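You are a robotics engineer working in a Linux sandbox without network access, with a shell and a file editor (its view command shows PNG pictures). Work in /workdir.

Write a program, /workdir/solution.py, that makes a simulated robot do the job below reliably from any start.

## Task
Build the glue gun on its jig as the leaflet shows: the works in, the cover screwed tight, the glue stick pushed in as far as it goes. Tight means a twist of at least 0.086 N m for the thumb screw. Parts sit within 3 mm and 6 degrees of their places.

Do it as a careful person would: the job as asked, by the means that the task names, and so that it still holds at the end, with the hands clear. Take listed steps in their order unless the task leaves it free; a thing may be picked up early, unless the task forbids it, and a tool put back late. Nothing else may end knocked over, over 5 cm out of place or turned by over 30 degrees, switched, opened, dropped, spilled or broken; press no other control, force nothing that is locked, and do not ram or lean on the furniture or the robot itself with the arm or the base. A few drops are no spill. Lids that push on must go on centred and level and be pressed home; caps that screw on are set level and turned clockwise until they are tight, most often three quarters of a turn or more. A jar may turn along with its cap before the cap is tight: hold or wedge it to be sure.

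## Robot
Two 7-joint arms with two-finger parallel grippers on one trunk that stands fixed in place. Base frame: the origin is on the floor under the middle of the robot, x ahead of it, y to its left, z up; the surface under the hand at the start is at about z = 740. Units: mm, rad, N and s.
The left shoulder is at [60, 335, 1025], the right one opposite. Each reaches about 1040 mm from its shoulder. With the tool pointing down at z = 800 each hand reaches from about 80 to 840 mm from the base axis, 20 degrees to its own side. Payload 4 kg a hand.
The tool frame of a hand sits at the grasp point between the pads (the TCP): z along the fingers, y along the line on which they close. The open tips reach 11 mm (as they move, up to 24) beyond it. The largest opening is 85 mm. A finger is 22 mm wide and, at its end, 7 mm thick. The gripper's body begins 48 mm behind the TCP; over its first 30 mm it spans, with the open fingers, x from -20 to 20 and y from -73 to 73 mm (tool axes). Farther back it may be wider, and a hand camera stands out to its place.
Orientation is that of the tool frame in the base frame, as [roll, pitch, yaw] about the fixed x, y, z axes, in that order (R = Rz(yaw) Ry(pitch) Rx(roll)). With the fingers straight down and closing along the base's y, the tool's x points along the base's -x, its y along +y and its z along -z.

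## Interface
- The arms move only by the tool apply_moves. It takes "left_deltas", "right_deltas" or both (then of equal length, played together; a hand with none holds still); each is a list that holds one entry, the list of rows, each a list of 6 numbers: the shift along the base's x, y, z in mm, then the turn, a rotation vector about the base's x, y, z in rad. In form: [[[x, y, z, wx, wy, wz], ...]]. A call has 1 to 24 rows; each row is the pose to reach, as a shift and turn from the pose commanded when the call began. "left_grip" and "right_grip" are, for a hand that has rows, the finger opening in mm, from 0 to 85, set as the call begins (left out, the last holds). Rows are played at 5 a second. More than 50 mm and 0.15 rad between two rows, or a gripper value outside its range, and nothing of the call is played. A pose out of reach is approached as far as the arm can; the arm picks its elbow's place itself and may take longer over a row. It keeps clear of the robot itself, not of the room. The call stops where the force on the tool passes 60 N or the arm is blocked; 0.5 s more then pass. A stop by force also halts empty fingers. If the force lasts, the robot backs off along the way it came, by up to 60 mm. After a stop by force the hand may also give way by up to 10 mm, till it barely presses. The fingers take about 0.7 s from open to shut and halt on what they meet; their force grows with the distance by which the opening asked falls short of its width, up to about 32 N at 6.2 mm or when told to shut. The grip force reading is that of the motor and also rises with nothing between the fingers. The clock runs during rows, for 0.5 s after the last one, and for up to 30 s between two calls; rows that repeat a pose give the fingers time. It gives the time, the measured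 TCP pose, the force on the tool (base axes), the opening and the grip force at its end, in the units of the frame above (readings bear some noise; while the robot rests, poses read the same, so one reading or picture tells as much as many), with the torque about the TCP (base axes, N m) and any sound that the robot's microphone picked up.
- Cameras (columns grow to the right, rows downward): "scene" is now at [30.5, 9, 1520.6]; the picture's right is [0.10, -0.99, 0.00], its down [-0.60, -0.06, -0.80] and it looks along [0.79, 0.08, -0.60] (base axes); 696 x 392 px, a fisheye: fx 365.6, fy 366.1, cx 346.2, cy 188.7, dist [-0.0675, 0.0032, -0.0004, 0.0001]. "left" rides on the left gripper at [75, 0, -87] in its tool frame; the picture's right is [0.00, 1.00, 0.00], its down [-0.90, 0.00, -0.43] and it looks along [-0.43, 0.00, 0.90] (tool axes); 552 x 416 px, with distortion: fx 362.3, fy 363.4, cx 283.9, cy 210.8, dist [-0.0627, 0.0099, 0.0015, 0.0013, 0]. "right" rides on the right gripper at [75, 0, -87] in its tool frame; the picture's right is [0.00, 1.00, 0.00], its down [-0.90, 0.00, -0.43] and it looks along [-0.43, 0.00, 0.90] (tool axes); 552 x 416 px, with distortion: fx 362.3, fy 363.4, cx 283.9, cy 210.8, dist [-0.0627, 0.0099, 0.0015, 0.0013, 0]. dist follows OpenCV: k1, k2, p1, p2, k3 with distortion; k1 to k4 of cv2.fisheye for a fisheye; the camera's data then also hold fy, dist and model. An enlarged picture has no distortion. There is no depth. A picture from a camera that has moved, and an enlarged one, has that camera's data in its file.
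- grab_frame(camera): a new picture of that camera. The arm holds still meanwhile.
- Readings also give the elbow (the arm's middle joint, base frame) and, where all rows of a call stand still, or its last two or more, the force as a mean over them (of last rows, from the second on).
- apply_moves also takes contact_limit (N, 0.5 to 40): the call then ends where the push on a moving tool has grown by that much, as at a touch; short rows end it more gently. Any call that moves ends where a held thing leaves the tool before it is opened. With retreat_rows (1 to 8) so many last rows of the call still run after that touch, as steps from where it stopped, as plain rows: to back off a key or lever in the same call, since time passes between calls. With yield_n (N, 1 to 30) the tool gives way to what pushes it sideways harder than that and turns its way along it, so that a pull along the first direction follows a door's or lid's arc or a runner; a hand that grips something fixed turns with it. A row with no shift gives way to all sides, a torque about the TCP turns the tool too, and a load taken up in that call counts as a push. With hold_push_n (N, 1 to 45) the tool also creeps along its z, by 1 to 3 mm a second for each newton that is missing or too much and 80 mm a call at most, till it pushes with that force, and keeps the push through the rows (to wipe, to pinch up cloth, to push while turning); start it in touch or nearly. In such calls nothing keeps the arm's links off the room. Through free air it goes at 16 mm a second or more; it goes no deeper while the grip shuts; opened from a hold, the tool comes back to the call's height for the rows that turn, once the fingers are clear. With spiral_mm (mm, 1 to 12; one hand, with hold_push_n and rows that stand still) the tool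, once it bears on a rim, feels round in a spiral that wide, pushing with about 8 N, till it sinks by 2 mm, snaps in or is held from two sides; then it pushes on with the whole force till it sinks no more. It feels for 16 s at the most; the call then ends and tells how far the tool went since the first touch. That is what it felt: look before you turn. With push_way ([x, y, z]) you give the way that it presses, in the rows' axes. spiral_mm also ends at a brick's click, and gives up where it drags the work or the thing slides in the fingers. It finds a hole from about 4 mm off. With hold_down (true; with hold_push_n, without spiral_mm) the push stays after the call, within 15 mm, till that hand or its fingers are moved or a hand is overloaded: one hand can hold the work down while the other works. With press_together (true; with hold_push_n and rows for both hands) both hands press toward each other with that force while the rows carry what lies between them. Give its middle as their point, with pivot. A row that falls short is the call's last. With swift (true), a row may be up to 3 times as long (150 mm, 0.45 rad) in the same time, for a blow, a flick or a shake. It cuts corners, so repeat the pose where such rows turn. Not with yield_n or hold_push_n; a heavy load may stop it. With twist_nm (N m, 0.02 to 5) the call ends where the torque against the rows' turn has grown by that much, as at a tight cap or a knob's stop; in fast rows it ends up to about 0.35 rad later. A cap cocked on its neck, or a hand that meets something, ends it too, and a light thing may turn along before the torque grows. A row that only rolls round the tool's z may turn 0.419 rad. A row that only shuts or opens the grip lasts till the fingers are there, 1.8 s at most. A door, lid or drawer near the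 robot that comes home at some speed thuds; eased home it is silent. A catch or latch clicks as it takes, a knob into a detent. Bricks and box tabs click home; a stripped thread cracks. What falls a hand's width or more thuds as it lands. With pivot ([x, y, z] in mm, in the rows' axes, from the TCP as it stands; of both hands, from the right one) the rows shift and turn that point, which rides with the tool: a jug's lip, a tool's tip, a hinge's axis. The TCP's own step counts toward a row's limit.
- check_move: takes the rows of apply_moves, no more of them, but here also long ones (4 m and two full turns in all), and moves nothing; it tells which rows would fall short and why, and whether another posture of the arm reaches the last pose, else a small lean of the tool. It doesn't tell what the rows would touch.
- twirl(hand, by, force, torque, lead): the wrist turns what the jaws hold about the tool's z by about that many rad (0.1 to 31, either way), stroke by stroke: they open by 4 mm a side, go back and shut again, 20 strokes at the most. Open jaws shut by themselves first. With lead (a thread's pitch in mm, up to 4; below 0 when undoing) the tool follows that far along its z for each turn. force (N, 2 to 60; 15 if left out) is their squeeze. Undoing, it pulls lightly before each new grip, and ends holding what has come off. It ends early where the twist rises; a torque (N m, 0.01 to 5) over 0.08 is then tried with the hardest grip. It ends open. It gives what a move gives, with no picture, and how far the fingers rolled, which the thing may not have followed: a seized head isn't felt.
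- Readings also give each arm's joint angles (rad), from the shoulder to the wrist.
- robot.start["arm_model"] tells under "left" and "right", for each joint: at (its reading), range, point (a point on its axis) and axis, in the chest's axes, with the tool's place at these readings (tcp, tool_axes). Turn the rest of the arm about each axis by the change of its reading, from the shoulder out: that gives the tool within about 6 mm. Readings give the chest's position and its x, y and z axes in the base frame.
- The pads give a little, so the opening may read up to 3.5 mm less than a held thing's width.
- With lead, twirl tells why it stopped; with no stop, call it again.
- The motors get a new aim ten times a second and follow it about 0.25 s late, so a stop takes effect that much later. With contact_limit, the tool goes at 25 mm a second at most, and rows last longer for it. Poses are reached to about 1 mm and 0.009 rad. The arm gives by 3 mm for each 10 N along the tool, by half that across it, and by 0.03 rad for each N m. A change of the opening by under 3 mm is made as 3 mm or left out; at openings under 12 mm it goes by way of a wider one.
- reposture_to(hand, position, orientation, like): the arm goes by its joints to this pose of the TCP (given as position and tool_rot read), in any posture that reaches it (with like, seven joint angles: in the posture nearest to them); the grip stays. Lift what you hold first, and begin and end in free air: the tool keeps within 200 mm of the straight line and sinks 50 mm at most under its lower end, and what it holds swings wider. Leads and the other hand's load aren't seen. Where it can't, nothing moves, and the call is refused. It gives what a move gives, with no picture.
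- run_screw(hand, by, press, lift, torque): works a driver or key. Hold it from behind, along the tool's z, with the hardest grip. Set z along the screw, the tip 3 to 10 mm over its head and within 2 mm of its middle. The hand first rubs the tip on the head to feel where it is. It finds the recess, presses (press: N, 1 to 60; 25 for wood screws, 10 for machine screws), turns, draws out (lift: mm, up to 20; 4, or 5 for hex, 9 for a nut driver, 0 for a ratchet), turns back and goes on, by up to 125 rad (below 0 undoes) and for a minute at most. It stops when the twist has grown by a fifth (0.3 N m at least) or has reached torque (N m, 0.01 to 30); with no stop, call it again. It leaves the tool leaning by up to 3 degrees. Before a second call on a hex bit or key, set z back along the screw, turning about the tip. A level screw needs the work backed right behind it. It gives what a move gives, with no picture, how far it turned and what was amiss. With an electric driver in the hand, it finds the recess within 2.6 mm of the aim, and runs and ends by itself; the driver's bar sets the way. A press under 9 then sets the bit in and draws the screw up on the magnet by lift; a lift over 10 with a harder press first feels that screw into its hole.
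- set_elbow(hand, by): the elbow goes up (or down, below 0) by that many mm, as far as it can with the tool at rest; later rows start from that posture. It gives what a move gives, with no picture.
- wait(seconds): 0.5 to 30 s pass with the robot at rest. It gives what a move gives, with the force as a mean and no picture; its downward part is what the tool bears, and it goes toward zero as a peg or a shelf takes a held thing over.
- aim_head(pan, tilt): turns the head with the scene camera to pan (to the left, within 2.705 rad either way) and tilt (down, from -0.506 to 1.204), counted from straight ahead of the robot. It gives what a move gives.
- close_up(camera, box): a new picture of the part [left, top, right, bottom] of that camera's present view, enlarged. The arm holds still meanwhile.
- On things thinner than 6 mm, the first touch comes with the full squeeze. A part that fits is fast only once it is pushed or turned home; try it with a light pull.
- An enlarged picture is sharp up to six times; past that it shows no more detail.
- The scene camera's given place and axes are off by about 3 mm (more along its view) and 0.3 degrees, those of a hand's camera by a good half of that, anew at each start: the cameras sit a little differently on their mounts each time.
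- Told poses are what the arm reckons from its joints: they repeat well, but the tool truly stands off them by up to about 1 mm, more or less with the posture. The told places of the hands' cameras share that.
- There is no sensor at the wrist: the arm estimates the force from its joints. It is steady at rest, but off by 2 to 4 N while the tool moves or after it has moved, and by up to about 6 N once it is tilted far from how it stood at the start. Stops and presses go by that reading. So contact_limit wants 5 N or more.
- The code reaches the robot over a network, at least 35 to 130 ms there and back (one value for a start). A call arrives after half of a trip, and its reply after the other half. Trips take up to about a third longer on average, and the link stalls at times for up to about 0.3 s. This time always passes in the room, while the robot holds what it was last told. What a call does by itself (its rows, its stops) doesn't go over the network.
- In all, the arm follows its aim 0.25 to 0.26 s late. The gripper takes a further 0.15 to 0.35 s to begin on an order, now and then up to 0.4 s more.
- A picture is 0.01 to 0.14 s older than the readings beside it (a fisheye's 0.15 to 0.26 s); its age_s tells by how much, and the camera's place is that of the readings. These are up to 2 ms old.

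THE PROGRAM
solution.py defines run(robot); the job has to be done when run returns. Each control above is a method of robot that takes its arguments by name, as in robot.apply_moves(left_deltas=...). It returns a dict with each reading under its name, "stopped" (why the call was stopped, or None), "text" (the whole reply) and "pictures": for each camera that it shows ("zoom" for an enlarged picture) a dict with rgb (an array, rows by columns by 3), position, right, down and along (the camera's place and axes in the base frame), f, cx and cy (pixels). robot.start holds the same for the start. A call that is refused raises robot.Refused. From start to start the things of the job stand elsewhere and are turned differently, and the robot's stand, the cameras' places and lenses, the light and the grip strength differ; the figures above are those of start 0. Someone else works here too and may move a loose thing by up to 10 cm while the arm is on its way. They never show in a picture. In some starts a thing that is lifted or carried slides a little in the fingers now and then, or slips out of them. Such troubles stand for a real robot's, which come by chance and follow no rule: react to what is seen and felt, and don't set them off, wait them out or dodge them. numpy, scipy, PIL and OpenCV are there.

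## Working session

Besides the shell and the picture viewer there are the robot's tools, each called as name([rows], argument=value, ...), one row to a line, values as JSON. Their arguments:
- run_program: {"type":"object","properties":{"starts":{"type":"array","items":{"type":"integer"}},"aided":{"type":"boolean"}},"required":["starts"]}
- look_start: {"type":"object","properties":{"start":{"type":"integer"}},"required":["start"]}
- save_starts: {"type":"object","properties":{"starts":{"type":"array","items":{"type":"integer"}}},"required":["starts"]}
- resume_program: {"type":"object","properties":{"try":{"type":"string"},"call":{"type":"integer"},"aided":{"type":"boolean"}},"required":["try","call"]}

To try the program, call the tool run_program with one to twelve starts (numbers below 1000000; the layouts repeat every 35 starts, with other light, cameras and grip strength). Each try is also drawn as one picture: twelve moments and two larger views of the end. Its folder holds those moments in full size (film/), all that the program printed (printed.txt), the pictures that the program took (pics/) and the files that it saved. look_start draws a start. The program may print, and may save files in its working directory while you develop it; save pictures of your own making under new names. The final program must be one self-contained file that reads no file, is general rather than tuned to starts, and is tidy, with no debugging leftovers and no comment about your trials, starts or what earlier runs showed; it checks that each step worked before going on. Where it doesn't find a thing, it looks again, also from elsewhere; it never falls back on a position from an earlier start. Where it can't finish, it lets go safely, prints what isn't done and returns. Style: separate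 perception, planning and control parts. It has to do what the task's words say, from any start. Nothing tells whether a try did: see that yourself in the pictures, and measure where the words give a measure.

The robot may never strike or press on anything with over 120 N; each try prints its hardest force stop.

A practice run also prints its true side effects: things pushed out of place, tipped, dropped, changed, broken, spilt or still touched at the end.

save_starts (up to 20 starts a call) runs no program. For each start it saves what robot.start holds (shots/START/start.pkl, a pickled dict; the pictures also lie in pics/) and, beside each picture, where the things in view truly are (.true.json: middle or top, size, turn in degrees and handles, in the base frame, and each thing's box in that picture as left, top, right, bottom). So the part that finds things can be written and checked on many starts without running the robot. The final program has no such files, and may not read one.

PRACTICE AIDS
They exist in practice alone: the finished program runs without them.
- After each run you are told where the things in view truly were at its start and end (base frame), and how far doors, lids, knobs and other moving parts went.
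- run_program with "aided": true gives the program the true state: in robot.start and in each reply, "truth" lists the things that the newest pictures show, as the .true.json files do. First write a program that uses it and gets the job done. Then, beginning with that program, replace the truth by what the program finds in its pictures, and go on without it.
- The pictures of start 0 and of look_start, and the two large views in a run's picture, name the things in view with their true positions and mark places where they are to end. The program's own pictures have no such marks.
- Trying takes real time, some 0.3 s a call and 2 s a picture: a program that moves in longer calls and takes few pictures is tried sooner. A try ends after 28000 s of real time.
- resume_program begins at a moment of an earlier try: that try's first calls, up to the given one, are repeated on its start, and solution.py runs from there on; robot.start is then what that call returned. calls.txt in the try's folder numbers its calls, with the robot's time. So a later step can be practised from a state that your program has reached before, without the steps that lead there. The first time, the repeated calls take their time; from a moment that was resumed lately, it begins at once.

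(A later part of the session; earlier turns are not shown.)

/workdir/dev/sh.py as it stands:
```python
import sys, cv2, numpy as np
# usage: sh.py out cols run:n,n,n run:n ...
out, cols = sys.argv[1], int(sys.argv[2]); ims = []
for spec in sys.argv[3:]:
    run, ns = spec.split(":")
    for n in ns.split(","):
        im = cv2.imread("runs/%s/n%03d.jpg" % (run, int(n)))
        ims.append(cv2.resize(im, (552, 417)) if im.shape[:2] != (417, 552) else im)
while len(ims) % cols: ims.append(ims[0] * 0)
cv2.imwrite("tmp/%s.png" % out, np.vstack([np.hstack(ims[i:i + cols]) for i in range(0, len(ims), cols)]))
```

run_program(starts=[70,106,73,74,75,77,79,80,83,85,89,91])

```text
start 70: the program ran to its end; ended at 2221 s after 1167 calls; force stops 0; side effects: none; picture: runs/053_start70/film.png
truly, at the start (base frame, mm): heater middle [777.0, 152.0, 758.0], turned 60.0 degrees; red stick sleeve middle [744.0, 289.0, 758.0], turned 174.0 degrees; white feed carriage middle [750.0, 231.0, 758.0], turned 49.0 degrees; black stick guide middle [696.0, 171.0, 758.0], turned 14.0 degrees; glue gun trigger middle [534.0, 192.0, 748.0], turned -168.0 degrees; power switch middle [616.0, 318.0, 746.0], turned -149.0 degrees; pilot light module middle [779.0, 288.0, 761.0], turned 73.0 degrees; battery cell middle [515.0, 66.0, 749.0], turned 125.0 degrees; charging module middle [573.0, 304.0, 745.0], turned 164.0 degrees; glue gun cover middle [666.0, -279.0, 755.0], turned -90.0 degrees; long glue stick middle [799.0, -275.0, 763.0], turned -90.0 degrees; thumb screw middle [588.0, -172.0, 749.0], turned 166.0 degrees; thumb screw middle [593.0, -245.0, 761.0], turned -90.0 degrees; thumb screw middle [547.0, -279.0, 748.0], turned -144.0 degrees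; right gun parts board middle [688.0, -275.0, 752.0], turned -90.0 degrees; glue gun housing middle [673.0, -28.0, 765.0], turned -90.0 degrees
truly, at the end (base frame, mm): heater middle [739.0, 51.0, 767.0], turned -89.0 degrees; red stick sleeve middle [740.0, 1.0, 767.0], turned 90.0 degrees; white feed carriage middle [740.0, -30.0, 767.0], turned 91.0 degrees; black stick guide middle [740.0, -80.0, 767.0], turned -90.0 degrees; glue gun trigger middle [687.0, -28.0, 765.0], turned -89.0 degrees; power switch middle [716.0, -73.0, 771.0], turned 91.0 degrees; pilot light module middle [719.0, -50.0, 770.0], turned 91.0 degrees; battery cell middle [667.0, -77.0, 766.0], turned 101.0 degrees; charging module middle [619.0, -86.0, 766.0], turned 101.0 degrees; glue gun cover middle [673.0, -26.0, 774.0], turned -89.0 degrees; long glue stick middle [740.0, -59.0, 767.0], turned 89.0 degrees; thumb screw middle [599.0, -90.0, 779.0], turned 74.0 degrees; thumb screw middle [754.0, -54.0, 779.0], turned 122.0 degrees; thumb screw middle [718.0, -1.0, 779.0], turned 104.0 degrees; denim shorts middle [647.0, 564.0, 773.0], its own corners (two of the hem, then the upper outer ends) [[637.0, 518.0, 741.0], [767.0, 527.0, 741.0], [765.0, 632.0, 746.0], [617.0, 657.0, 742.0]], the middle of its top edge [723.0, 584.0, 741.0], 18% lying open; right gun parts board middle [688.0, -275.0, 752.0], turned -90.0 degrees
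t 2220 calls 1167 real 3346 cpu 305 MB 380

start 106: the program ran to its end; ended at 1738 s after 848 calls; force stops 0; side effects: none; picture: runs/053_start106/film.png
truly, at the start (base frame, mm): heater middle [703.0, 132.0, 758.0], turned -90.0 degrees; red stick sleeve middle [619.0, 225.0, 758.0], turned -90.0 degrees; white feed carriage middle [650.0, 155.0, 758.0], turned -90.0 degrees; black stick guide middle [590.0, 59.0, 749.0], turned -15.0 degrees; glue gun trigger middle [476.0, 159.0, 748.0], turned -162.0 degrees; power switch middle [577.0, 207.0, 762.0], turned 122.0 degrees; pilot light module middle [723.0, 200.0, 761.0], turned -95.0 degrees; battery cell middle [526.0, 63.0, 749.0], turned -90.0 degrees; charging module middle [548.0, 210.0, 757.0], turned -90.0 degrees; glue gun cover middle [616.0, -329.0, 755.0], turned -90.0 degrees; long glue stick middle [749.0, -325.0, 763.0], turned -90.0 degrees; thumb screw middle [644.0, -197.0, 748.0], turned 22.0 degrees; thumb screw middle [543.0, -295.0, 761.0], turned -90.0 degrees; thumb screw middle [472.0, -325.0, 748.0], turned 25.0 degrees; right gun parts board middle [638.0, -325.0, 752.0], turned -90.0 degrees; left gun parts board middle [628.0, 160.0, 748.0], turned -90.0 degrees
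truly, at the end (base frame, mm): heater middle [690.0, 1.0, 767.0], turned -89.0 degrees; red stick sleeve middle [690.0, -49.0, 767.0], turned 91.0 degrees; white feed carriage middle [690.0, -81.0, 767.0], turned -90.0 degrees; black stick guide middle [690.0, -130.0, 767.0], turned 90.0 degrees; glue gun trigger middle [638.0, -79.0, 765.0], turned -87.0 degrees; power switch middle [667.0, -124.0, 771.0], turned -89.0 degrees; pilot light module middle [670.0, -101.0, 770.0], turned -179.0 degrees; battery cell middle [617.0, -127.0, 766.0], turned -79.0 degrees; charging module middle [569.0, -137.0, 766.0], turned -79.0 degrees; glue gun cover middle [624.0, -77.0, 774.0], turned -89.0 degrees; thumb screw middle [704.0, -104.0, 779.0], turned -84.0 degrees; thumb screw middle [668.0, -51.0, 779.0], turned 89.0 degrees; denim shorts middle [597.0, 514.0, 773.0], its own corners (two of the hem, then the upper outer ends) [[587.0, 468.0, 741.0], [717.0, 477.0, 741.0], [715.0, 582.0, 746.0], [567.0, 607.0, 742.0]], the middle of its top edge [673.0, 534.0, 741.0], 18% lying open; right gun parts board middle [638.0, -325.0, 752.0], turned -90.0 degrees; left gun parts board middle [628.0, 160.0, 748.0], turned -90.0 degrees
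t 1738 calls 848 real 2907 cpu 332 MB 364

start 73: the program ran to its end; ended at 1402 s after 666 calls; force stops 0; side effects: none; picture: runs/053_start73/film.png
truly, at the start (base frame, mm): heater middle [720.0, 127.0, 758.0], turned -123.0 degrees; red stick sleeve middle [563.0, 197.0, 758.0], turned 15.0 degrees; white feed carriage middle [621.0, 149.0, 758.0], turned 59.0 degrees; black stick guide middle [650.0, 105.0, 758.0], turned -90.0 degrees; glue gun trigger middle [576.0, 110.0, 756.0], turned -90.0 degrees; power switch middle [665.0, 269.0, 746.0], turned 14.0 degrees; pilot light module middle [722.0, 193.0, 761.0], turned 16.0 degrees; battery cell middle [469.0, 137.0, 749.0], turned -92.0 degrees; charging module middle [524.0, 198.0, 757.0], turned -57.0 degrees; glue gun cover middle [616.0, -328.0, 755.0], turned -90.0 degrees; long glue stick middle [749.0, -325.0, 763.0], turned -90.0 degrees; thumb screw middle [543.0, -250.0, 761.0], turned -90.0 degrees; thumb screw middle [543.0, -295.0, 761.0], turned -90.0 degrees; thumb screw middle [479.0, -366.0, 748.0], turned 142.0 degrees; right gun parts board middle [638.0, -325.0, 752.0], turned -90.0 degrees; glue gun housing middle [623.0, -77.0, 765.0], turned -90.0 degrees
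truly, at the end (base frame, mm): heater middle [690.0, 1.0, 767.0], turned -89.0 degrees; red stick sleeve middle [690.0, -49.0, 767.0], turned 91.0 degrees; white feed carriage middle [690.0, -80.0, 767.0], turned 88.0 degrees; black stick guide middle [690.0, -130.0, 767.0], turned -89.0 degrees; glue gun trigger middle [637.0, -77.0, 765.0], turned -92.0 degrees; power switch middle [667.0, -124.0, 771.0], turned -89.0 degrees; pilot light module middle [670.0, -100.0, 770.0], turned 1.0 degrees; battery cell middle [617.0, -127.0, 766.0], turned -79.0 degrees; charging module middle [569.0, -136.0, 766.0], turned 101.0 degrees; glue gun cover middle [623.0, -77.0, 774.0], turned -89.0 degrees; long glue stick middle [690.0, -109.0, 767.0], turned 91.0 degrees; thumb screw middle [704.0, -104.0, 779.0], turned 67.0 degrees; thumb screw middle [668.0, -50.0, 779.0], turned 80.0 degrees; denim shorts middle [597.0, 514.0, 773.0], its own corners (two of the hem, then the upper outer ends) [[587.0, 468.0, 741.0], [717.0, 477.0, 741.0], [715.0, 582.0, 746.0], [567.0, 607.0, 742.0]], the middle of its top edge [673.0, 534.0, 741.0], 18% lying open; right gun parts board middle [638.0, -325.0, 752.0], turned -90.0 degrees; left gun parts board middle [628.0, 160.0, 748.0], turned -90.0 degrees
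t 1402 calls 666 real 2498 cpu 266 MB 362

start 74: the program ran to its end; ended at 1559 s after 752 calls; force stops 0; side effects: none; picture: runs/053_start74/film.png
truly, at the start (base frame, mm): heater middle [732.0, 203.0, 758.0], turned 75.0 degrees; red stick sleeve middle [682.0, 319.0, 749.0], turned -167.0 degrees; white feed carriage middle [681.0, 205.0, 758.0], turned 145.0 degrees; black stick guide middle [650.0, 155.0, 758.0], turned -90.0 degrees; glue gun trigger middle [474.0, 100.0, 748.0], turned -74.0 degrees; power switch middle [530.0, 247.0, 762.0], turned -146.0 degrees; pilot light module middle [700.0, 260.0, 761.0], turned -90.0 degrees; battery cell middle [499.0, 178.0, 754.0], turned 101.0 degrees; charging module middle [540.0, 312.0, 745.0], turned -168.0 degrees; glue gun cover middle [622.0, -284.0, 755.0], turned -87.0 degrees; long glue stick middle [756.0, -274.0, 763.0], turned -87.0 degrees; thumb screw middle [546.0, -209.0, 761.0], turned -87.0 degrees; thumb screw middle [534.0, -171.0, 748.0], turned 13.0 degrees; thumb screw middle [489.0, -370.0, 748.0], turned 173.0 degrees; left gun parts board middle [628.0, 210.0, 748.0], turned -90.0 degrees; right gun parts board middle [644.0, -279.0, 752.0], turned -87.0 degrees
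truly, at the end (base frame, mm): heater middle [690.0, 51.0, 767.0], turned -89.0 degrees; red stick sleeve middle [690.0, 1.0, 767.0], turned 92.0 degrees; white feed carriage middle [690.0, -30.0, 767.0], turned 91.0 degrees; black stick guide middle [690.0, -80.0, 767.0], turned -89.0 degrees; glue gun trigger middle [637.0, -28.0, 765.0], turned -89.0 degrees; power switch middle [666.0, -74.0, 771.0], turned 91.0 degrees; pilot light module middle [669.0, -50.0, 770.0], turned -90.0 degrees; battery cell middle [617.0, -77.0, 766.0], turned -79.0 degrees; charging module middle [569.0, -86.0, 766.0], turned 101.0 degrees; glue gun cover middle [623.0, -27.0, 774.0], turned -90.0 degrees; thumb screw middle [704.0, -54.0, 779.0], turned -121.0 degrees; thumb screw middle [668.0, 0.0, 779.0], turned 115.0 degrees; denim shorts middle [597.0, 564.0, 773.0], its own corners (two of the hem, then the upper outer ends) [[587.0, 518.0, 741.0], [717.0, 527.0, 741.0], [715.0, 632.0, 746.0], [567.0, 657.0, 742.0]], the middle of its top edge [673.0, 584.0, 741.0], 18% lying open; right gun parts board middle [644.0, -279.0, 752.0], turned -88.0 degrees; left gun parts board middle [628.0, 210.0, 748.0], turned -90.0 degrees; yellow backdrop cloth middle [632.0, -657.0, 767.0], its own corners [[569.0, -553.0, 741.0], [634.0, -613.0, 741.0], [693.0, -711.0, 769.0], [672.0, -604.0, 757.0]], 18% lying open
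t 1558 calls 752 real 2710 cpu 302 MB 435

start 75: the program ran to its end; ended at 1606 s after 739 calls; force stops 0; side effects: none; picture: runs/053_start75/film.png
truly, at the start (base frame, mm): heater middle [733.0, 230.0, 758.0], turned -153.0 degrees; red stick sleeve middle [586.0, 317.0, 749.0], turned -172.0 degrees; white feed carriage middle [683.0, 164.0, 758.0], turned -176.0 degrees; black stick guide middle [637.0, 111.0, 751.0], turned 163.0 degrees; glue gun trigger middle [465.0, 168.0, 748.0], turned 152.0 degrees; power switch middle [766.0, 267.0, 746.0], turned 73.0 degrees; pilot light module middle [698.0, 286.0, 761.0], turned -27.0 degrees; battery cell middle [563.0, 107.0, 749.0], turned -94.0 degrees; charging module middle [533.0, 284.0, 757.0], turned -114.0 degrees; glue gun cover middle [616.0, -279.0, 755.0], turned -90.0 degrees; long glue stick middle [749.0, -275.0, 763.0], turned -90.0 degrees; thumb screw middle [561.0, -161.0, 748.0], turned -3.0 degrees; thumb screw middle [543.0, -245.0, 761.0], turned -90.0 degrees; thumb screw middle [482.0, -330.0, 748.0], turned 14.0 degrees; left gun parts board middle [628.0, 210.0, 748.0], turned -90.0 degrees; right gun parts board middle [638.0, -275.0, 752.0], turned -90.0 degrees
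truly, at the end (base frame, mm): heater middle [689.0, 51.0, 767.0], turned -89.0 degrees; red stick sleeve middle [689.0, 1.0, 767.0], turned 90.0 degrees; white feed carriage middle [690.0, -30.0, 767.0], turned 91.0 degrees; black stick guide middle [690.0, -80.0, 767.0], turned -90.0 degrees; glue gun trigger middle [637.0, -29.0, 765.0], turned -89.0 degrees; power switch middle [666.0, -73.0, 771.0], turned 91.0 degrees; pilot light module middle [669.0, -50.0, 770.0], turned -89.0 degrees; battery cell middle [617.0, -77.0, 766.0], turned -79.0 degrees; charging module middle [569.0, -86.0, 766.0], turned 101.0 degrees; glue gun cover middle [623.0, -26.0, 774.0], turned -89.0 degrees; thumb screw middle [704.0, -54.0, 779.0], turned 54.0 degrees; thumb screw middle [668.0, -1.0, 779.0], turned 47.0 degrees; denim shorts middle [597.0, 564.0, 773.0], its own corners (two of the hem, then the upper outer ends) [[587.0, 518.0, 741.0], [717.0, 527.0, 741.0], [715.0, 632.0, 746.0], [567.0, 657.0, 742.0]], the middle of its top edge [673.0, 584.0, 741.0], 18% lying open; right gun parts board middle [638.0, -275.0, 752.0], turned -90.0 degrees; left gun parts board middle [628.0, 210.0, 748.0], turned -90.0 degrees; yellow backdrop cloth middle [632.0, -658.0, 767.0], its own corners [[569.0, -553.0, 741.0], [634.0, -614.0, 741.0], [693.0, -711.0, 769.0], [671.0, -604.0, 757.0]], 18% lying open
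t 1605 calls 739 real 2688 cpu 294 MB 367

start 77: the program ran to its end; ended at 1519 s after 713 calls; force stops 0; side effects: none; picture: runs/053_start77/film.png
truly, at the start (base frame, mm): heater middle [724.0, 211.0, 758.0], turned -12.0 degrees; red stick sleeve middle [581.0, 284.0, 758.0], turned -5.0 degrees; white feed carriage middle [634.0, 214.0, 758.0], turned 103.0 degrees; black stick guide middle [711.0, 165.0, 758.0], turned 177.0 degrees; glue gun trigger middle [553.0, 169.0, 756.0], turned 102.0 degrees; power switch middle [704.0, 260.0, 762.0], turned 74.0 degrees; pilot light module middle [617.0, 299.0, 745.0], turned -130.0 degrees; battery cell middle [485.0, 190.0, 749.0], turned -155.0 degrees; charging module middle [504.0, 253.0, 745.0], turned 60.0 degrees; glue gun cover middle [616.0, -279.0, 755.0], turned -90.0 degrees; long glue stick middle [749.0, -275.0, 763.0], turned -90.0 degrees; thumb screw middle [543.0, -200.0, 761.0], turned -90.0 degrees; thumb screw middle [628.0, -158.0, 748.0], turned -85.0 degrees; thumb screw middle [471.0, -287.0, 748.0], turned 34.0 degrees; left gun parts board middle [629.0, 205.0, 748.0], turned -90.0 degrees; glue gun jig middle [628.0, -20.0, 750.0], turned -90.0 degrees
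truly, at the end (base frame, mm): heater middle [690.0, 50.0, 767.0], turned -89.0 degrees; red stick sleeve middle [690.0, 1.0, 767.0], turned -89.0 degrees; white feed carriage middle [690.0, -30.0, 767.0], turned 91.0 degrees; black stick guide middle [690.0, -80.0, 767.0], turned -90.0 degrees; glue gun trigger middle [637.0, -29.0, 765.0], turned -88.0 degrees; power switch middle [666.0, -74.0, 771.0], turned 90.0 degrees; pilot light module middle [669.0, -51.0, 770.0], turned 0.0 degrees; battery cell middle [617.0, -78.0, 766.0], turned 101.0 degrees; charging module middle [569.0, -86.0, 766.0], turned 101.0 degrees; glue gun cover middle [623.0, -27.0, 774.0], turned -90.0 degrees; thumb screw middle [704.0, -54.0, 779.0], turned 61.0 degrees; thumb screw middle [668.0, -1.0, 779.0], turned 78.0 degrees; denim shorts middle [597.0, 564.0, 773.0], its own corners (two of the hem, then the upper outer ends) [[587.0, 518.0, 741.0], [717.0, 527.0, 741.0], [715.0, 632.0, 746.0], [567.0, 657.0, 742.0]], the middle of its top edge [673.0, 584.0, 741.0], 18% lying open; right gun parts board middle [638.0, -275.0, 752.0], turned -90.0 degrees; left gun parts board middle [629.0, 205.0, 748.0], turned -90.0 degrees; yellow backdrop cloth middle [632.0, -658.0, 767.0], its own corners [[569.0, -553.0, 741.0], [634.0, -614.0, 741.0], [693.0, -711.0, 769.0], [671.0, -604.0, 757.0]], 18% lying open
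t 1518 calls 713 real 2688 cpu 293 MB 367

start 79: the program ran to its end; ended at 1337 s after 674 calls; force stops 0; side effects: none; picture: runs/053_start79/film.png
truly, at the start (base frame, mm): heater middle [715.0, 143.0, 758.0], turned 106.0 degrees; red stick sleeve middle [765.0, 230.0, 749.0], turned 78.0 degrees; white feed carriage middle [701.0, 82.0, 758.0], turned 65.0 degrees; black stick guide middle [629.0, 174.0, 758.0], turned -78.0 degrees; glue gun trigger middle [561.0, 87.0, 756.0], turned 10.0 degrees; power switch middle [696.0, 239.0, 762.0], turned 128.0 degrees; pilot light module middle [700.0, 210.0, 761.0], turned -90.0 degrees; battery cell middle [485.0, 103.0, 749.0], turned -54.0 degrees; charging module middle [533.0, 258.0, 745.0], turned -4.0 degrees; glue gun cover middle [616.0, -328.0, 755.0], turned -90.0 degrees; long glue stick middle [749.0, -325.0, 763.0], turned -90.0 degrees; thumb screw middle [561.0, -209.0, 748.0], turned 67.0 degrees; thumb screw middle [696.0, -214.0, 748.0], turned -152.0 degrees; thumb screw middle [483.0, -375.0, 748.0], turned 28.0 degrees; left gun parts board middle [628.0, 160.0, 748.0], turned -90.0 degrees; right gun parts board middle [638.0, -325.0, 752.0], turned -90.0 degrees
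truly, at the end (base frame, mm): heater middle [715.0, 143.0, 758.0], turned 106.0 degrees; red stick sleeve middle [797.0, 189.0, 749.0], turned -164.0 degrees; white feed carriage middle [701.0, 82.0, 758.0], turned 65.0 degrees; black stick guide middle [629.0, 174.0, 758.0], turned -78.0 degrees; glue gun trigger middle [561.0, 87.0, 756.0], turned 10.0 degrees; power switch middle [696.0, 239.0, 762.0], turned 128.0 degrees; pilot light module middle [700.0, 210.0, 761.0], turned -90.0 degrees; battery cell middle [485.0, 103.0, 749.0], turned -54.0 degrees; charging module middle [533.0, 258.0, 745.0], turned -4.0 degrees; glue gun cover middle [616.0, -328.0, 755.0], turned -90.0 degrees; long glue stick middle [749.0, -325.0, 763.0], turned -90.0 degrees; thumb screw middle [561.0, -209.0, 748.0], turned 67.0 degrees; thumb screw middle [696.0, -214.0, 748.0], turned -152.0 degrees; thumb screw middle [483.0, -375.0, 748.0], turned 28.0 degrees; denim shorts middle [597.0, 514.0, 773.0], its own corners (two of the hem, then the upper outer ends) [[587.0, 468.0, 741.0], [717.0, 477.0, 741.0], [715.0, 582.0, 746.0], [567.0, 607.0, 742.0]], the middle of its top edge [673.0, 534.0, 741.0], 18% lying open; right gun parts board middle [638.0, -325.0, 752.0], turned -90.0 degrees
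Stopped: the sleeve does not get to its place. Not done: the sleeve, the heater, the guide, the carriage, the pilot light, the switch, the trigger, the charging module, the cell, the cover, the screw 1, the screw 2, the screw 3, the glue stick, the last check of the trigger
t 1337 calls 674 real 3018 cpu 908 MB 480

start 80: the program ran to its end; ended at 3854 s after 1992 calls; force stops 0; side effects: gun lower was pushed out of place; picture: runs/053_start80/film.png
truly, at the start (base frame, mm): heater middle [754.0, 194.0, 758.0], turned -144.0 degrees; red stick sleeve middle [768.0, 360.0, 749.0], turned 166.0 degrees; white feed carriage middle [767.0, 279.0, 758.0], turned 172.0 degrees; black stick guide middle [646.0, 192.0, 758.0], turned 20.0 degrees; glue gun trigger middle [594.0, 191.0, 756.0], turned -4.0 degrees; power switch middle [627.0, 393.0, 754.0], turned 116.0 degrees; pilot light module middle [702.0, 315.0, 761.0], turned -159.0 degrees; battery cell middle [623.0, 261.0, 757.0], turned -90.0 degrees; charging module middle [625.0, 309.0, 757.0], turned 167.0 degrees; glue gun cover middle [666.0, -229.0, 755.0], turned -90.0 degrees; long glue stick middle [799.0, -225.0, 763.0], turned -90.0 degrees; thumb screw middle [702.0, -118.0, 748.0], turned -24.0 degrees; thumb screw middle [593.0, -195.0, 761.0], turned -90.0 degrees; thumb screw middle [503.0, -237.0, 748.0], turned 62.0 degrees; left gun parts board middle [678.0, 260.0, 748.0], turned -90.0 degrees; glue gun jig middle [678.0, 30.0, 750.0], turned -90.0 degrees
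truly, at the end (base frame, mm): heater middle [772.0, 50.0, 769.0], turned -85.0 degrees; red stick sleeve middle [776.0, 2.0, 774.0], turned -86.0 degrees; white feed carriage middle [778.0, -29.0, 778.0], turned 95.0 degrees; black stick guide middle [783.0, -80.0, 783.0], turned 95.0 degrees; glue gun trigger middle [727.0, -17.0, 769.0], turned -126.0 degrees; power switch middle [758.0, -74.0, 784.0], turned -85.0 degrees; pilot light module middle [759.0, -50.0, 781.0], turned 95.0 degrees; battery cell middle [710.0, -83.0, 775.0], turned 106.0 degrees; charging module middle [663.0, -96.0, 772.0], turned -74.0 degrees; glue gun cover middle [711.0, -31.0, 778.0], turned -85.0 degrees; long glue stick middle [781.0, -58.0, 780.0], turned 93.0 degrees; thumb screw middle [793.0, -51.0, 794.0], turned 73.0 degrees; thumb screw middle [754.0, -1.0, 785.0], turned 146.0 degrees; denim shorts middle [647.0, 614.0, 773.0], its own corners (two of the hem, then the upper outer ends) [[637.0, 568.0, 741.0], [767.0, 577.0, 741.0], [765.0, 682.0, 746.0], [617.0, 707.0, 742.0]], the middle of its top edge [723.0, 634.0, 741.0], 18% lying open
Stopped: the stick is nowhere to be seen. Not done: the glue stick, the last check of the trigger
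t 3853 calls 1992 real 5948 cpu 1040 MB 421

start 83: the program ran to its end; ended at 1485 s after 687 calls; force stops 0; side effects: none; picture: runs/053_start83/film.png
truly, at the start (base frame, mm): heater middle [683.0, 193.0, 758.0], turned -95.0 degrees; red stick sleeve middle [710.0, 253.0, 758.0], turned 56.0 degrees; white feed carriage middle [633.0, 221.0, 758.0], turned -95.0 degrees; black stick guide middle [642.0, 120.0, 749.0], turned -169.0 degrees; glue gun trigger middle [555.0, 183.0, 756.0], turned -95.0 degrees; power switch middle [526.0, 279.0, 762.0], turned -19.0 degrees; pilot light module middle [676.0, 290.0, 761.0], turned 64.0 degrees; battery cell middle [491.0, 131.0, 749.0], turned -127.0 degrees; charging module middle [618.0, 261.0, 757.0], turned -87.0 degrees; glue gun cover middle [617.0, -281.0, 755.0], turned -88.0 degrees; long glue stick middle [750.0, -273.0, 763.0], turned -88.0 degrees; thumb screw middle [542.0, -205.0, 761.0], turned -88.0 degrees; thumb screw middle [615.0, -165.0, 748.0], turned -162.0 degrees; thumb screw middle [474.0, -315.0, 748.0], turned -58.0 degrees; right gun parts board middle [639.0, -276.0, 752.0], turned -88.0 degrees; glue gun housing middle [623.0, -27.0, 765.0], turned -90.0 degrees
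truly, at the end (base frame, mm): heater middle [689.0, 51.0, 767.0], turned -89.0 degrees; red stick sleeve middle [690.0, 1.0, 767.0], turned 91.0 degrees; white feed carriage middle [690.0, -30.0, 767.0], turned 90.0 degrees; black stick guide middle [690.0, -80.0, 767.0], turned -90.0 degrees; glue gun trigger middle [637.0, -27.0, 765.0], turned -93.0 degrees; power switch middle [666.0, -74.0, 771.0], turned 91.0 degrees; pilot light module middle [669.0, -50.0, 770.0], turned 1.0 degrees; battery cell middle [617.0, -77.0, 766.0], turned -79.0 degrees; charging module middle [569.0, -86.0, 766.0], turned 101.0 degrees; glue gun cover middle [623.0, -26.0, 774.0], turned -89.0 degrees; thumb screw middle [704.0, -54.0, 779.0], turned 62.0 degrees; thumb screw middle [668.0, 0.0, 779.0], turned 20.0 degrees; denim shorts middle [597.0, 564.0, 773.0], its own corners (two of the hem, then the upper outer ends) [[587.0, 518.0, 741.0], [717.0, 527.0, 741.0], [715.0, 632.0, 746.0], [567.0, 657.0, 742.0]], the middle of its top edge [673.0, 584.0, 741.0], 18% lying open; left gun parts board middle [611.0, 228.0, 748.0], turned -95.0 degrees; right gun parts board middle [639.0, -276.0, 752.0], turned -88.0 degrees; yellow backdrop cloth middle [632.0, -657.0, 767.0], its own corners [[569.0, -553.0, 741.0], [634.0, -613.0, 741.0], [693.0, -711.0, 769.0], [672.0, -604.0, 757.0]], 18% lying open
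t 1485 calls 687 real 2635 cpu 295 MB 367

start 85: the program ran to its end; ended at 1789 s after 1053 calls; force stops 0; side effects: none; picture: runs/053_start85/film.png
truly, at the start (base frame, mm): heater middle [733.0, 188.0, 758.0], turned -138.0 degrees; red stick sleeve middle [629.0, 208.0, 758.0], turned -22.0 degrees; white feed carriage middle [721.0, 60.0, 748.0], turned 56.0 degrees; black stick guide middle [650.0, 105.0, 758.0], turned -90.0 degrees; glue gun trigger middle [515.0, 127.0, 754.0], turned -58.0 degrees; power switch middle [523.0, 228.0, 762.0], turned 101.0 degrees; pilot light module middle [574.0, 213.0, 761.0], turned -120.0 degrees; battery cell middle [466.0, 58.0, 749.0], turned -121.0 degrees; charging module middle [675.0, 256.0, 750.0], turned 101.0 degrees; glue gun cover middle [616.0, -329.0, 755.0], turned -90.0 degrees; long glue stick middle [749.0, -325.0, 763.0], turned -90.0 degrees; thumb screw middle [585.0, -214.0, 751.0], turned -95.0 degrees; thumb screw middle [704.0, -202.0, 751.0], turned 49.0 degrees; thumb screw middle [472.0, -342.0, 748.0], turned 83.0 degrees; right gun parts board middle [638.0, -325.0, 752.0], turned -90.0 degrees; glue gun housing middle [623.0, -78.0, 765.0], turned -90.0 degrees
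truly, at the end (base frame, mm): heater middle [690.0, -2.0, 767.0], turned -90.0 degrees; red stick sleeve middle [690.0, -51.0, 767.0], turned -179.0 degrees; white feed carriage middle [690.0, -82.0, 767.0], turned 90.0 degrees; black stick guide middle [690.0, -133.0, 767.0], turned 91.0 degrees; glue gun trigger middle [638.0, -80.0, 765.0], turned -89.0 degrees; power switch middle [667.0, -126.0, 771.0], turned -90.0 degrees; pilot light module middle [669.0, -102.0, 770.0], turned -179.0 degrees; battery cell middle [617.0, -129.0, 766.0], turned 101.0 degrees; charging module middle [569.0, -138.0, 766.0], turned 101.0 degrees; glue gun cover middle [617.0, -302.0, 765.0], turned -90.0 degrees; long glue stick middle [749.0, -325.0, 763.0], turned -90.0 degrees; thumb screw middle [585.0, -214.0, 751.0], turned -95.0 degrees; thumb screw middle [704.0, -202.0, 751.0], turned 49.0 degrees; thumb screw middle [472.0, -342.0, 748.0], turned 83.0 degrees; denim shorts middle [597.0, 514.0, 773.0], its own corners (two of the hem, then the upper outer ends) [[587.0, 468.0, 741.0], [717.0, 477.0, 741.0], [715.0, 582.0, 746.0], [567.0, 607.0, 742.0]], the middle of its top edge [673.0, 534.0, 741.0], 18% lying open; right gun parts board middle [638.0, -325.0, 752.0], turned -90.0 degrees
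Stopped: the sleeve does not get to its place. Not done: the cover, the screw 1, the screw 2, the screw 3, the glue stick, the last check of the trigger
t 1789 calls 1053 real 3235 cpu 835 MB 548

start 89: the program ran to its end; ended at 1714 s after 759 calls; force stops 0; side effects: none; picture: runs/053_start89/film.png
truly, at the start (base frame, mm): heater middle [783.0, 45.0, 758.0], turned 132.0 degrees; red stick sleeve middle [649.0, 213.0, 749.0], turned 66.0 degrees; white feed carriage middle [716.0, 126.0, 758.0], turned 87.0 degrees; black stick guide middle [689.0, 8.0, 751.0], turned 136.0 degrees; glue gun trigger middle [627.0, 12.0, 749.0], turned 3.0 degrees; power switch middle [787.0, 162.0, 762.0], turned -118.0 degrees; pilot light module middle [684.0, 154.0, 761.0], turned 136.0 degrees; battery cell middle [487.0, 135.0, 749.0], turned 145.0 degrees; charging module middle [571.0, 199.0, 753.0], turned -99.0 degrees; glue gun cover middle [666.0, -378.0, 755.0], turned -90.0 degrees; long glue stick middle [799.0, -375.0, 763.0], turned -90.0 degrees; thumb screw middle [593.0, -300.0, 761.0], turned -90.0 degrees; thumb screw middle [593.0, -345.0, 761.0], turned -90.0 degrees; thumb screw middle [537.0, -394.0, 748.0], turned -160.0 degrees; left gun parts board middle [678.0, 110.0, 748.0], turned -90.0 degrees; right gun parts board middle [688.0, -375.0, 752.0], turned -90.0 degrees
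truly, at the end (base frame, mm): heater middle [739.0, -49.0, 767.0], turned -89.0 degrees; red stick sleeve middle [740.0, -99.0, 767.0], turned 91.0 degrees; white feed carriage middle [740.0, -130.0, 767.0], turned 90.0 degrees; glue gun trigger middle [687.0, -128.0, 765.0], turned -89.0 degrees; power switch middle [716.0, -173.0, 771.0], turned -89.0 degrees; pilot light module middle [719.0, -150.0, 770.0], turned 90.0 degrees; battery cell middle [667.0, -177.0, 766.0], turned 101.0 degrees; charging module middle [619.0, -186.0, 766.0], turned 101.0 degrees; glue gun cover middle [673.0, -126.0, 774.0], turned -89.0 degrees; thumb screw middle [754.0, -154.0, 779.0], turned -96.0 degrees; thumb screw middle [718.0, -100.0, 779.0], turned 111.0 degrees; denim shorts middle [647.0, 464.0, 773.0], its own corners (two of the hem, then the upper outer ends) [[637.0, 419.0, 741.0], [767.0, 427.0, 741.0], [765.0, 532.0, 746.0], [617.0, 557.0, 742.0]], the middle of its top edge [723.0, 484.0, 741.0], 18% lying open; right gun parts board middle [688.0, -375.0, 752.0], turned -90.0 degrees
t 1713 calls 759 real 2933 cpu 386 MB 364

start 91: the program ran to its end; ended at 1635 s after 762 calls; force stops 0; side effects: none; picture: runs/053_start91/film.png
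truly, at the start (base frame, mm): heater middle [753.0, 232.0, 758.0], turned -90.0 degrees; red stick sleeve middle [669.0, 362.0, 749.0], turned 112.0 degrees; white feed carriage middle [682.0, 257.0, 758.0], turned 92.0 degrees; black stick guide middle [720.0, 227.0, 758.0], turned 97.0 degrees; glue gun trigger middle [613.0, 189.0, 756.0], turned 8.0 degrees; power switch middle [720.0, 367.0, 746.0], turned 35.0 degrees; pilot light module middle [643.0, 298.0, 761.0], turned -28.0 degrees; battery cell middle [476.0, 211.0, 749.0], turned -148.0 degrees; charging module middle [761.0, 306.0, 757.0], turned -107.0 degrees; glue gun cover middle [666.0, -228.0, 755.0], turned -90.0 degrees; long glue stick middle [799.0, -225.0, 763.0], turned -90.0 degrees; thumb screw middle [587.0, -107.0, 748.0], turned -78.0 degrees; thumb screw middle [593.0, -195.0, 761.0], turned -90.0 degrees; thumb screw middle [533.0, -247.0, 748.0], turned 43.0 degrees; left gun parts board middle [678.0, 260.0, 748.0], turned -90.0 degrees; right gun parts board middle [688.0, -225.0, 752.0], turned -90.0 degrees
truly, at the end (base frame, mm): heater middle [740.0, 101.0, 767.0], turned -89.0 degrees; red stick sleeve middle [740.0, 51.0, 767.0], turned 91.0 degrees; white feed carriage middle [740.0, 19.0, 767.0], turned 91.0 degrees; black stick guide middle [741.0, -30.0, 767.0], turned 90.0 degrees; glue gun trigger middle [687.0, 22.0, 765.0], turned -89.0 degrees; power switch middle [716.0, -24.0, 771.0], turned -89.0 degrees; pilot light module middle [720.0, 0.0, 770.0], turned 91.0 degrees; battery cell middle [667.0, -27.0, 766.0], turned -79.0 degrees; charging module middle [619.0, -36.0, 766.0], turned -79.0 degrees; glue gun cover middle [673.0, 23.0, 774.0], turned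 -89.0 degrees; thumb screw middle [754.0, -4.0, 779.0], turned 100.0 degrees; thumb screw middle [718.0, 50.0, 779.0], turned 117.0 degrees; denim shorts middle [647.0, 614.0, 773.0], its own corners (two of the hem, then the upper outer ends) [[637.0, 569.0, 741.0], [767.0, 577.0, 741.0], [765.0, 682.0, 746.0], [617.0, 707.0, 742.0]], the middle of its top edge [723.0, 634.0, 741.0], 18% lying open
t 1634 calls 762 real 2800 cpu 272 MB 353
```

```bash
cd /workdir; grep -vE "find_large|find_parts|feel again" runs/053_start79/log.txt | cut -c1-135 | head -48
```

```text
   0 c0 == the survey of the table
   8 c7 calibrate left 0.76 [-1.3  1.  -4.6 -0.1 -0.   0. ] [1.5 1.5 1.5]
  16 c12 calibrate right 0.77 [ 0.5  0.2  2.   0.1  0.  -0.1] [0.6 0.6 0.6]
  57 c51 == the sleeve
 108 c55   measure sleeve ok (0.72 1.00 False) at [765.7 230.  748.3] moved [-0.6 -0.3 -0.7] up (1.00 0.00 0.00) (n0 n1)
 108 c55  plan sleeve (left 18 stage 20.26 34 54) 2.9s
 118 c58  PICK FAILED ((0.15 -17.92) (0.28 0.04)) width 24.80 None
 125 c62   measure sleeve NOTFOUND (0.34 0.00 True) at [765.7 230.  749. ] moved [0. 0. 0.] up (1.00 0.00 0.00) (n2 n3)
 189 c100   measure sleeve ok (0.73 0.99 False) at [798.5 188.4 749.5] moved [-0.2 -0.3  0.5] up (1.00 -0.00 -0.00) (n4 n5)
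 189 c100  plan sleeve NONE 3.1s
 189 c100  plan sleeve NONE 6.1s
 189 c100  SCOOP None
 277 c138   measure sleeve ok (0.71 1.00 False) at [798.4 188.4 748.9] moved [-0.2 -0.3 -0.1] up (1.00 -0.00 -0.00) (n6 n7)
 277 c138  plan sleeve NONE 3.0s
 277 c138  plan sleeve NONE 6.2s
 277 c138  SCOOP None
 294 c143   measure sleeve ok (0.74 1.00 False) at [798.4 188.4 749.3] moved [-0.1 -0.   0.3] up (1.00 -0.00 -0.00) (n8 n9)
 294 c143  plan sleeve NONE 3.5s
 294 c143  plan sleeve NONE 6.9s
 294 c143  SCOOP None
 384 c182   measure sleeve ok (0.69 1.00 False) at [798.5 188.4 749.6] moved [-0.1 -0.4  0.6] up (1.00 -0.00 -0.00) (n10 n11)
 384 c182  plan sleeve NONE 2.5s
 384 c182  plan sleeve NONE 5.4s
 384 c182  SCOOP None
 400 c187   measure sleeve ok (0.67 1.00 False) at [798.3 188.4 749.3] moved [-0.3  0.1  0.3] up (1.00 -0.00 -0.00) (n12 n13)
 400 c187  plan sleeve NONE 3.8s
 400 c187  plan sleeve NONE 7.0s
 400 c187  SCOOP None
 476 c225   measure sleeve ok (0.73 1.00 False) at [798.6 188.2 748.9] moved [ 0.  -0.5 -0.1] up (1.00 -0.00 -0.00) (n14 n15)
 476 c225  plan sleeve NONE 1.9s
 476 c225  plan sleeve NONE 3.0s
 476 c225  SCOOP None
 489 c230   measure sleeve ok (0.72 0.99 False) at [798.6 188.3 748.8] moved [ 0.   0.1 -0.2] up (1.00 -0.00 -0.00) (n16 n17)
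 489 c230  plan sleeve NONE 1.8s
 489 c230  plan sleeve NONE 3.5s
 489 c230  SCOOP None
 560 c268   measure sleeve ok (0.67 1.00 False) at [798.6 188.3 748.8] moved [-0.1 -0.5 -0.2] up (1.00 -0.00 -0.00) (n18 n19)
 560 c268  plan sleeve NONE 3.1s
 560 c268  plan sleeve NONE 6.5s
 560 c268  SCOOP None
 577 c273   measure sleeve ok (0.58 0.99 True) at [798.5 188.3 749.3] moved [-0.   0.   0.3] up (1.00 -0.00 -0.00) (n20 n21)
 577 c273  plan sleeve NONE 3.3s
 577 c273  plan sleeve NONE 7.0s
 577 c273  SCOOP None
 652 c311   measure sleeve ok (0.68 1.00 False) at [798.6 188.2 749.1] moved [-0.1 -0.5  0.1] up (1.00 -0.00 -0.00) (n22 n23)
 652 c311  plan sleeve NONE 1.6s
 652 c311  plan sleeve NONE 3.6s
 652 c311  SCOOP None
```

```bash
cd /workdir && grep find_large runs/053_start79/log.txt | head -5 | cut -c1-150; grep -vE "find_large|find_parts|feel again|twist" runs/053_start85/log.txt | cut -c1-135 | sed -n '4,16p'; echo ...;  grep -vE "find_large|find_parts|feel again|twist" runs/053_start85/log.txt | cut -c1-135 | grep -A14 "== the cover" | head -18; python dev/sh.py a 3 053_start79:4,5 053_start85:0,1,3,4 && echo ok
```

```text
  21 c17 find_large housing ([623. -80. 765.])
  21 c20 find_large cover ([ 617. -332.  756.] [ 583. -182.  768.])
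  21 c22 find_large right board ([ 637. -328.  752.] [ 637. -328.  752.])
  21 c24 find_large left board ([627. 157. 748.] [627. 158. 748.])
  21 c25 find_large leaflet ([869. -70. 872.])
  57 c50 == the sleeve
 108 c54   measure sleeve ok (0.65 1.00 False) at [629.4 207.3 758.5] moved [ 0.8 -0.9  0.5] up (0.00 -0.00 1.00) (n0 n1)
 108 c54  plan sleeve (left 18 final 1.69 9 10) 1.0s
 118 c59  pick ((0.85 55.50) (0.74 0.52)) width 17.90 
 124 c62   held ((0.75 32.88) (0.79 35.84)) [-0.5 -0.7  0.1 -0.3 -0.4  1.3] n2
 124 c62   anchor housing (0.77 492.44) [ 1.  -0.3 -0. ] rise 0.75 
 128 c64   lower 5.56 xy [ 1.  -0.9  0.1 -0.6 -0.1] F [ 0.  -1.2  7.8]
 129 c65   peck 2 toward camera -2.0 aside 0.0 ray 42.74
 134 c68   lower 5.56 xy [ 3.   0.   0.2 -0.1 -0.1] F [ 1.4 -0.5 -1.2]
 135 c69   peck 3 toward camera 2.0 aside -0.0 ray 42.74
 140 c72   lower 5.46 xy [-1.6 -0.5  0.2 -0.1 -0.1] F [0.9 1.1 0. ]
 140 c73   peck 4 toward camera -1.0 aside -1.0 ray 42.74
 145 c76   lower 5.46 xy [ 2.2 -0.1  0.1 -0.6 -0.1] F [-2.4  1.6  7.1]
...
 798 c392 == the cover
 807 c396   measure cover ok (0.49 0.38 True) at [ 615.2 -329.2  756. ] moved [ 0.4 -0.1  0.3] up (0.00 -0.00 1.00) (n63 n64)
 817 c400   anchor housing (0.71 729.49) [-1.6  0.4  0. ] rise 0.21 
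 817 c400   measure sleeve ok (0.64 1.14 False) at [689.2 -51.9 766.8] moved [-1.6  0.5 -0.1] up (0.00 -0.00 1.00) (n65 n66)
 817 c400   error sleeve ([ 0.1  0.2 -0.1] [0.  0.  0.9]) 
 825 c404   anchor housing (0.71 396.96) [0.6 0.3 0.1] rise -0.16 
 825 c404   measure heater ok (0.72 1.03 False) at [690.   -2.5 766.6] moved [ 0.8 -0.5 -0.1] up (-0.00 0.00 1.00) (n67 n68)
 825 c404   error heater ([ 0.4  0.2 -0.3] [ 0.   0.  -0.4]) 
 835 c409   anchor housing (0.60 432.85) [ 0.2 -0.2 -0.1] rise -0.38 
 835 c409   measure guide ok (0.72 0.63 False) at [ 689.4 -133.3  767. ] moved [ 0.2 -0.1 -0.2] up (-0.00 -0.00 1.00) (n69 n70)
 835 c409   error guide ([0.1 0.  0.1] [ 0.  -0.   0.6]) 
 843 c413   anchor housing (0.64 533.11) [-0.3 -0.2 -0. ] rise 0.09 
 843 c413   measure carriage ok (0.83 0.92 False) at [689.4 -82.9 766.7] moved [-0.3 -0.2 -0.2] up (-0.00 0.00 1.00) (n71 n72)
 843 c413   error carriage ([-0.5  0.1 -0.2] [-0.  -0.  -0.1]) 
 850 c417   anchor housing (0.67 801.03) [-0.2  0.3 -0.1] rise 0.46 
--
1358 c756 == the cover
1366 c760   measure cover ok (0.70 0.76 False) at [ 616.9 -302.3  764.9] moved [0.8 1.3 0.2] up (0.00 -0.11 0.99) (n119 n120)
ok
```

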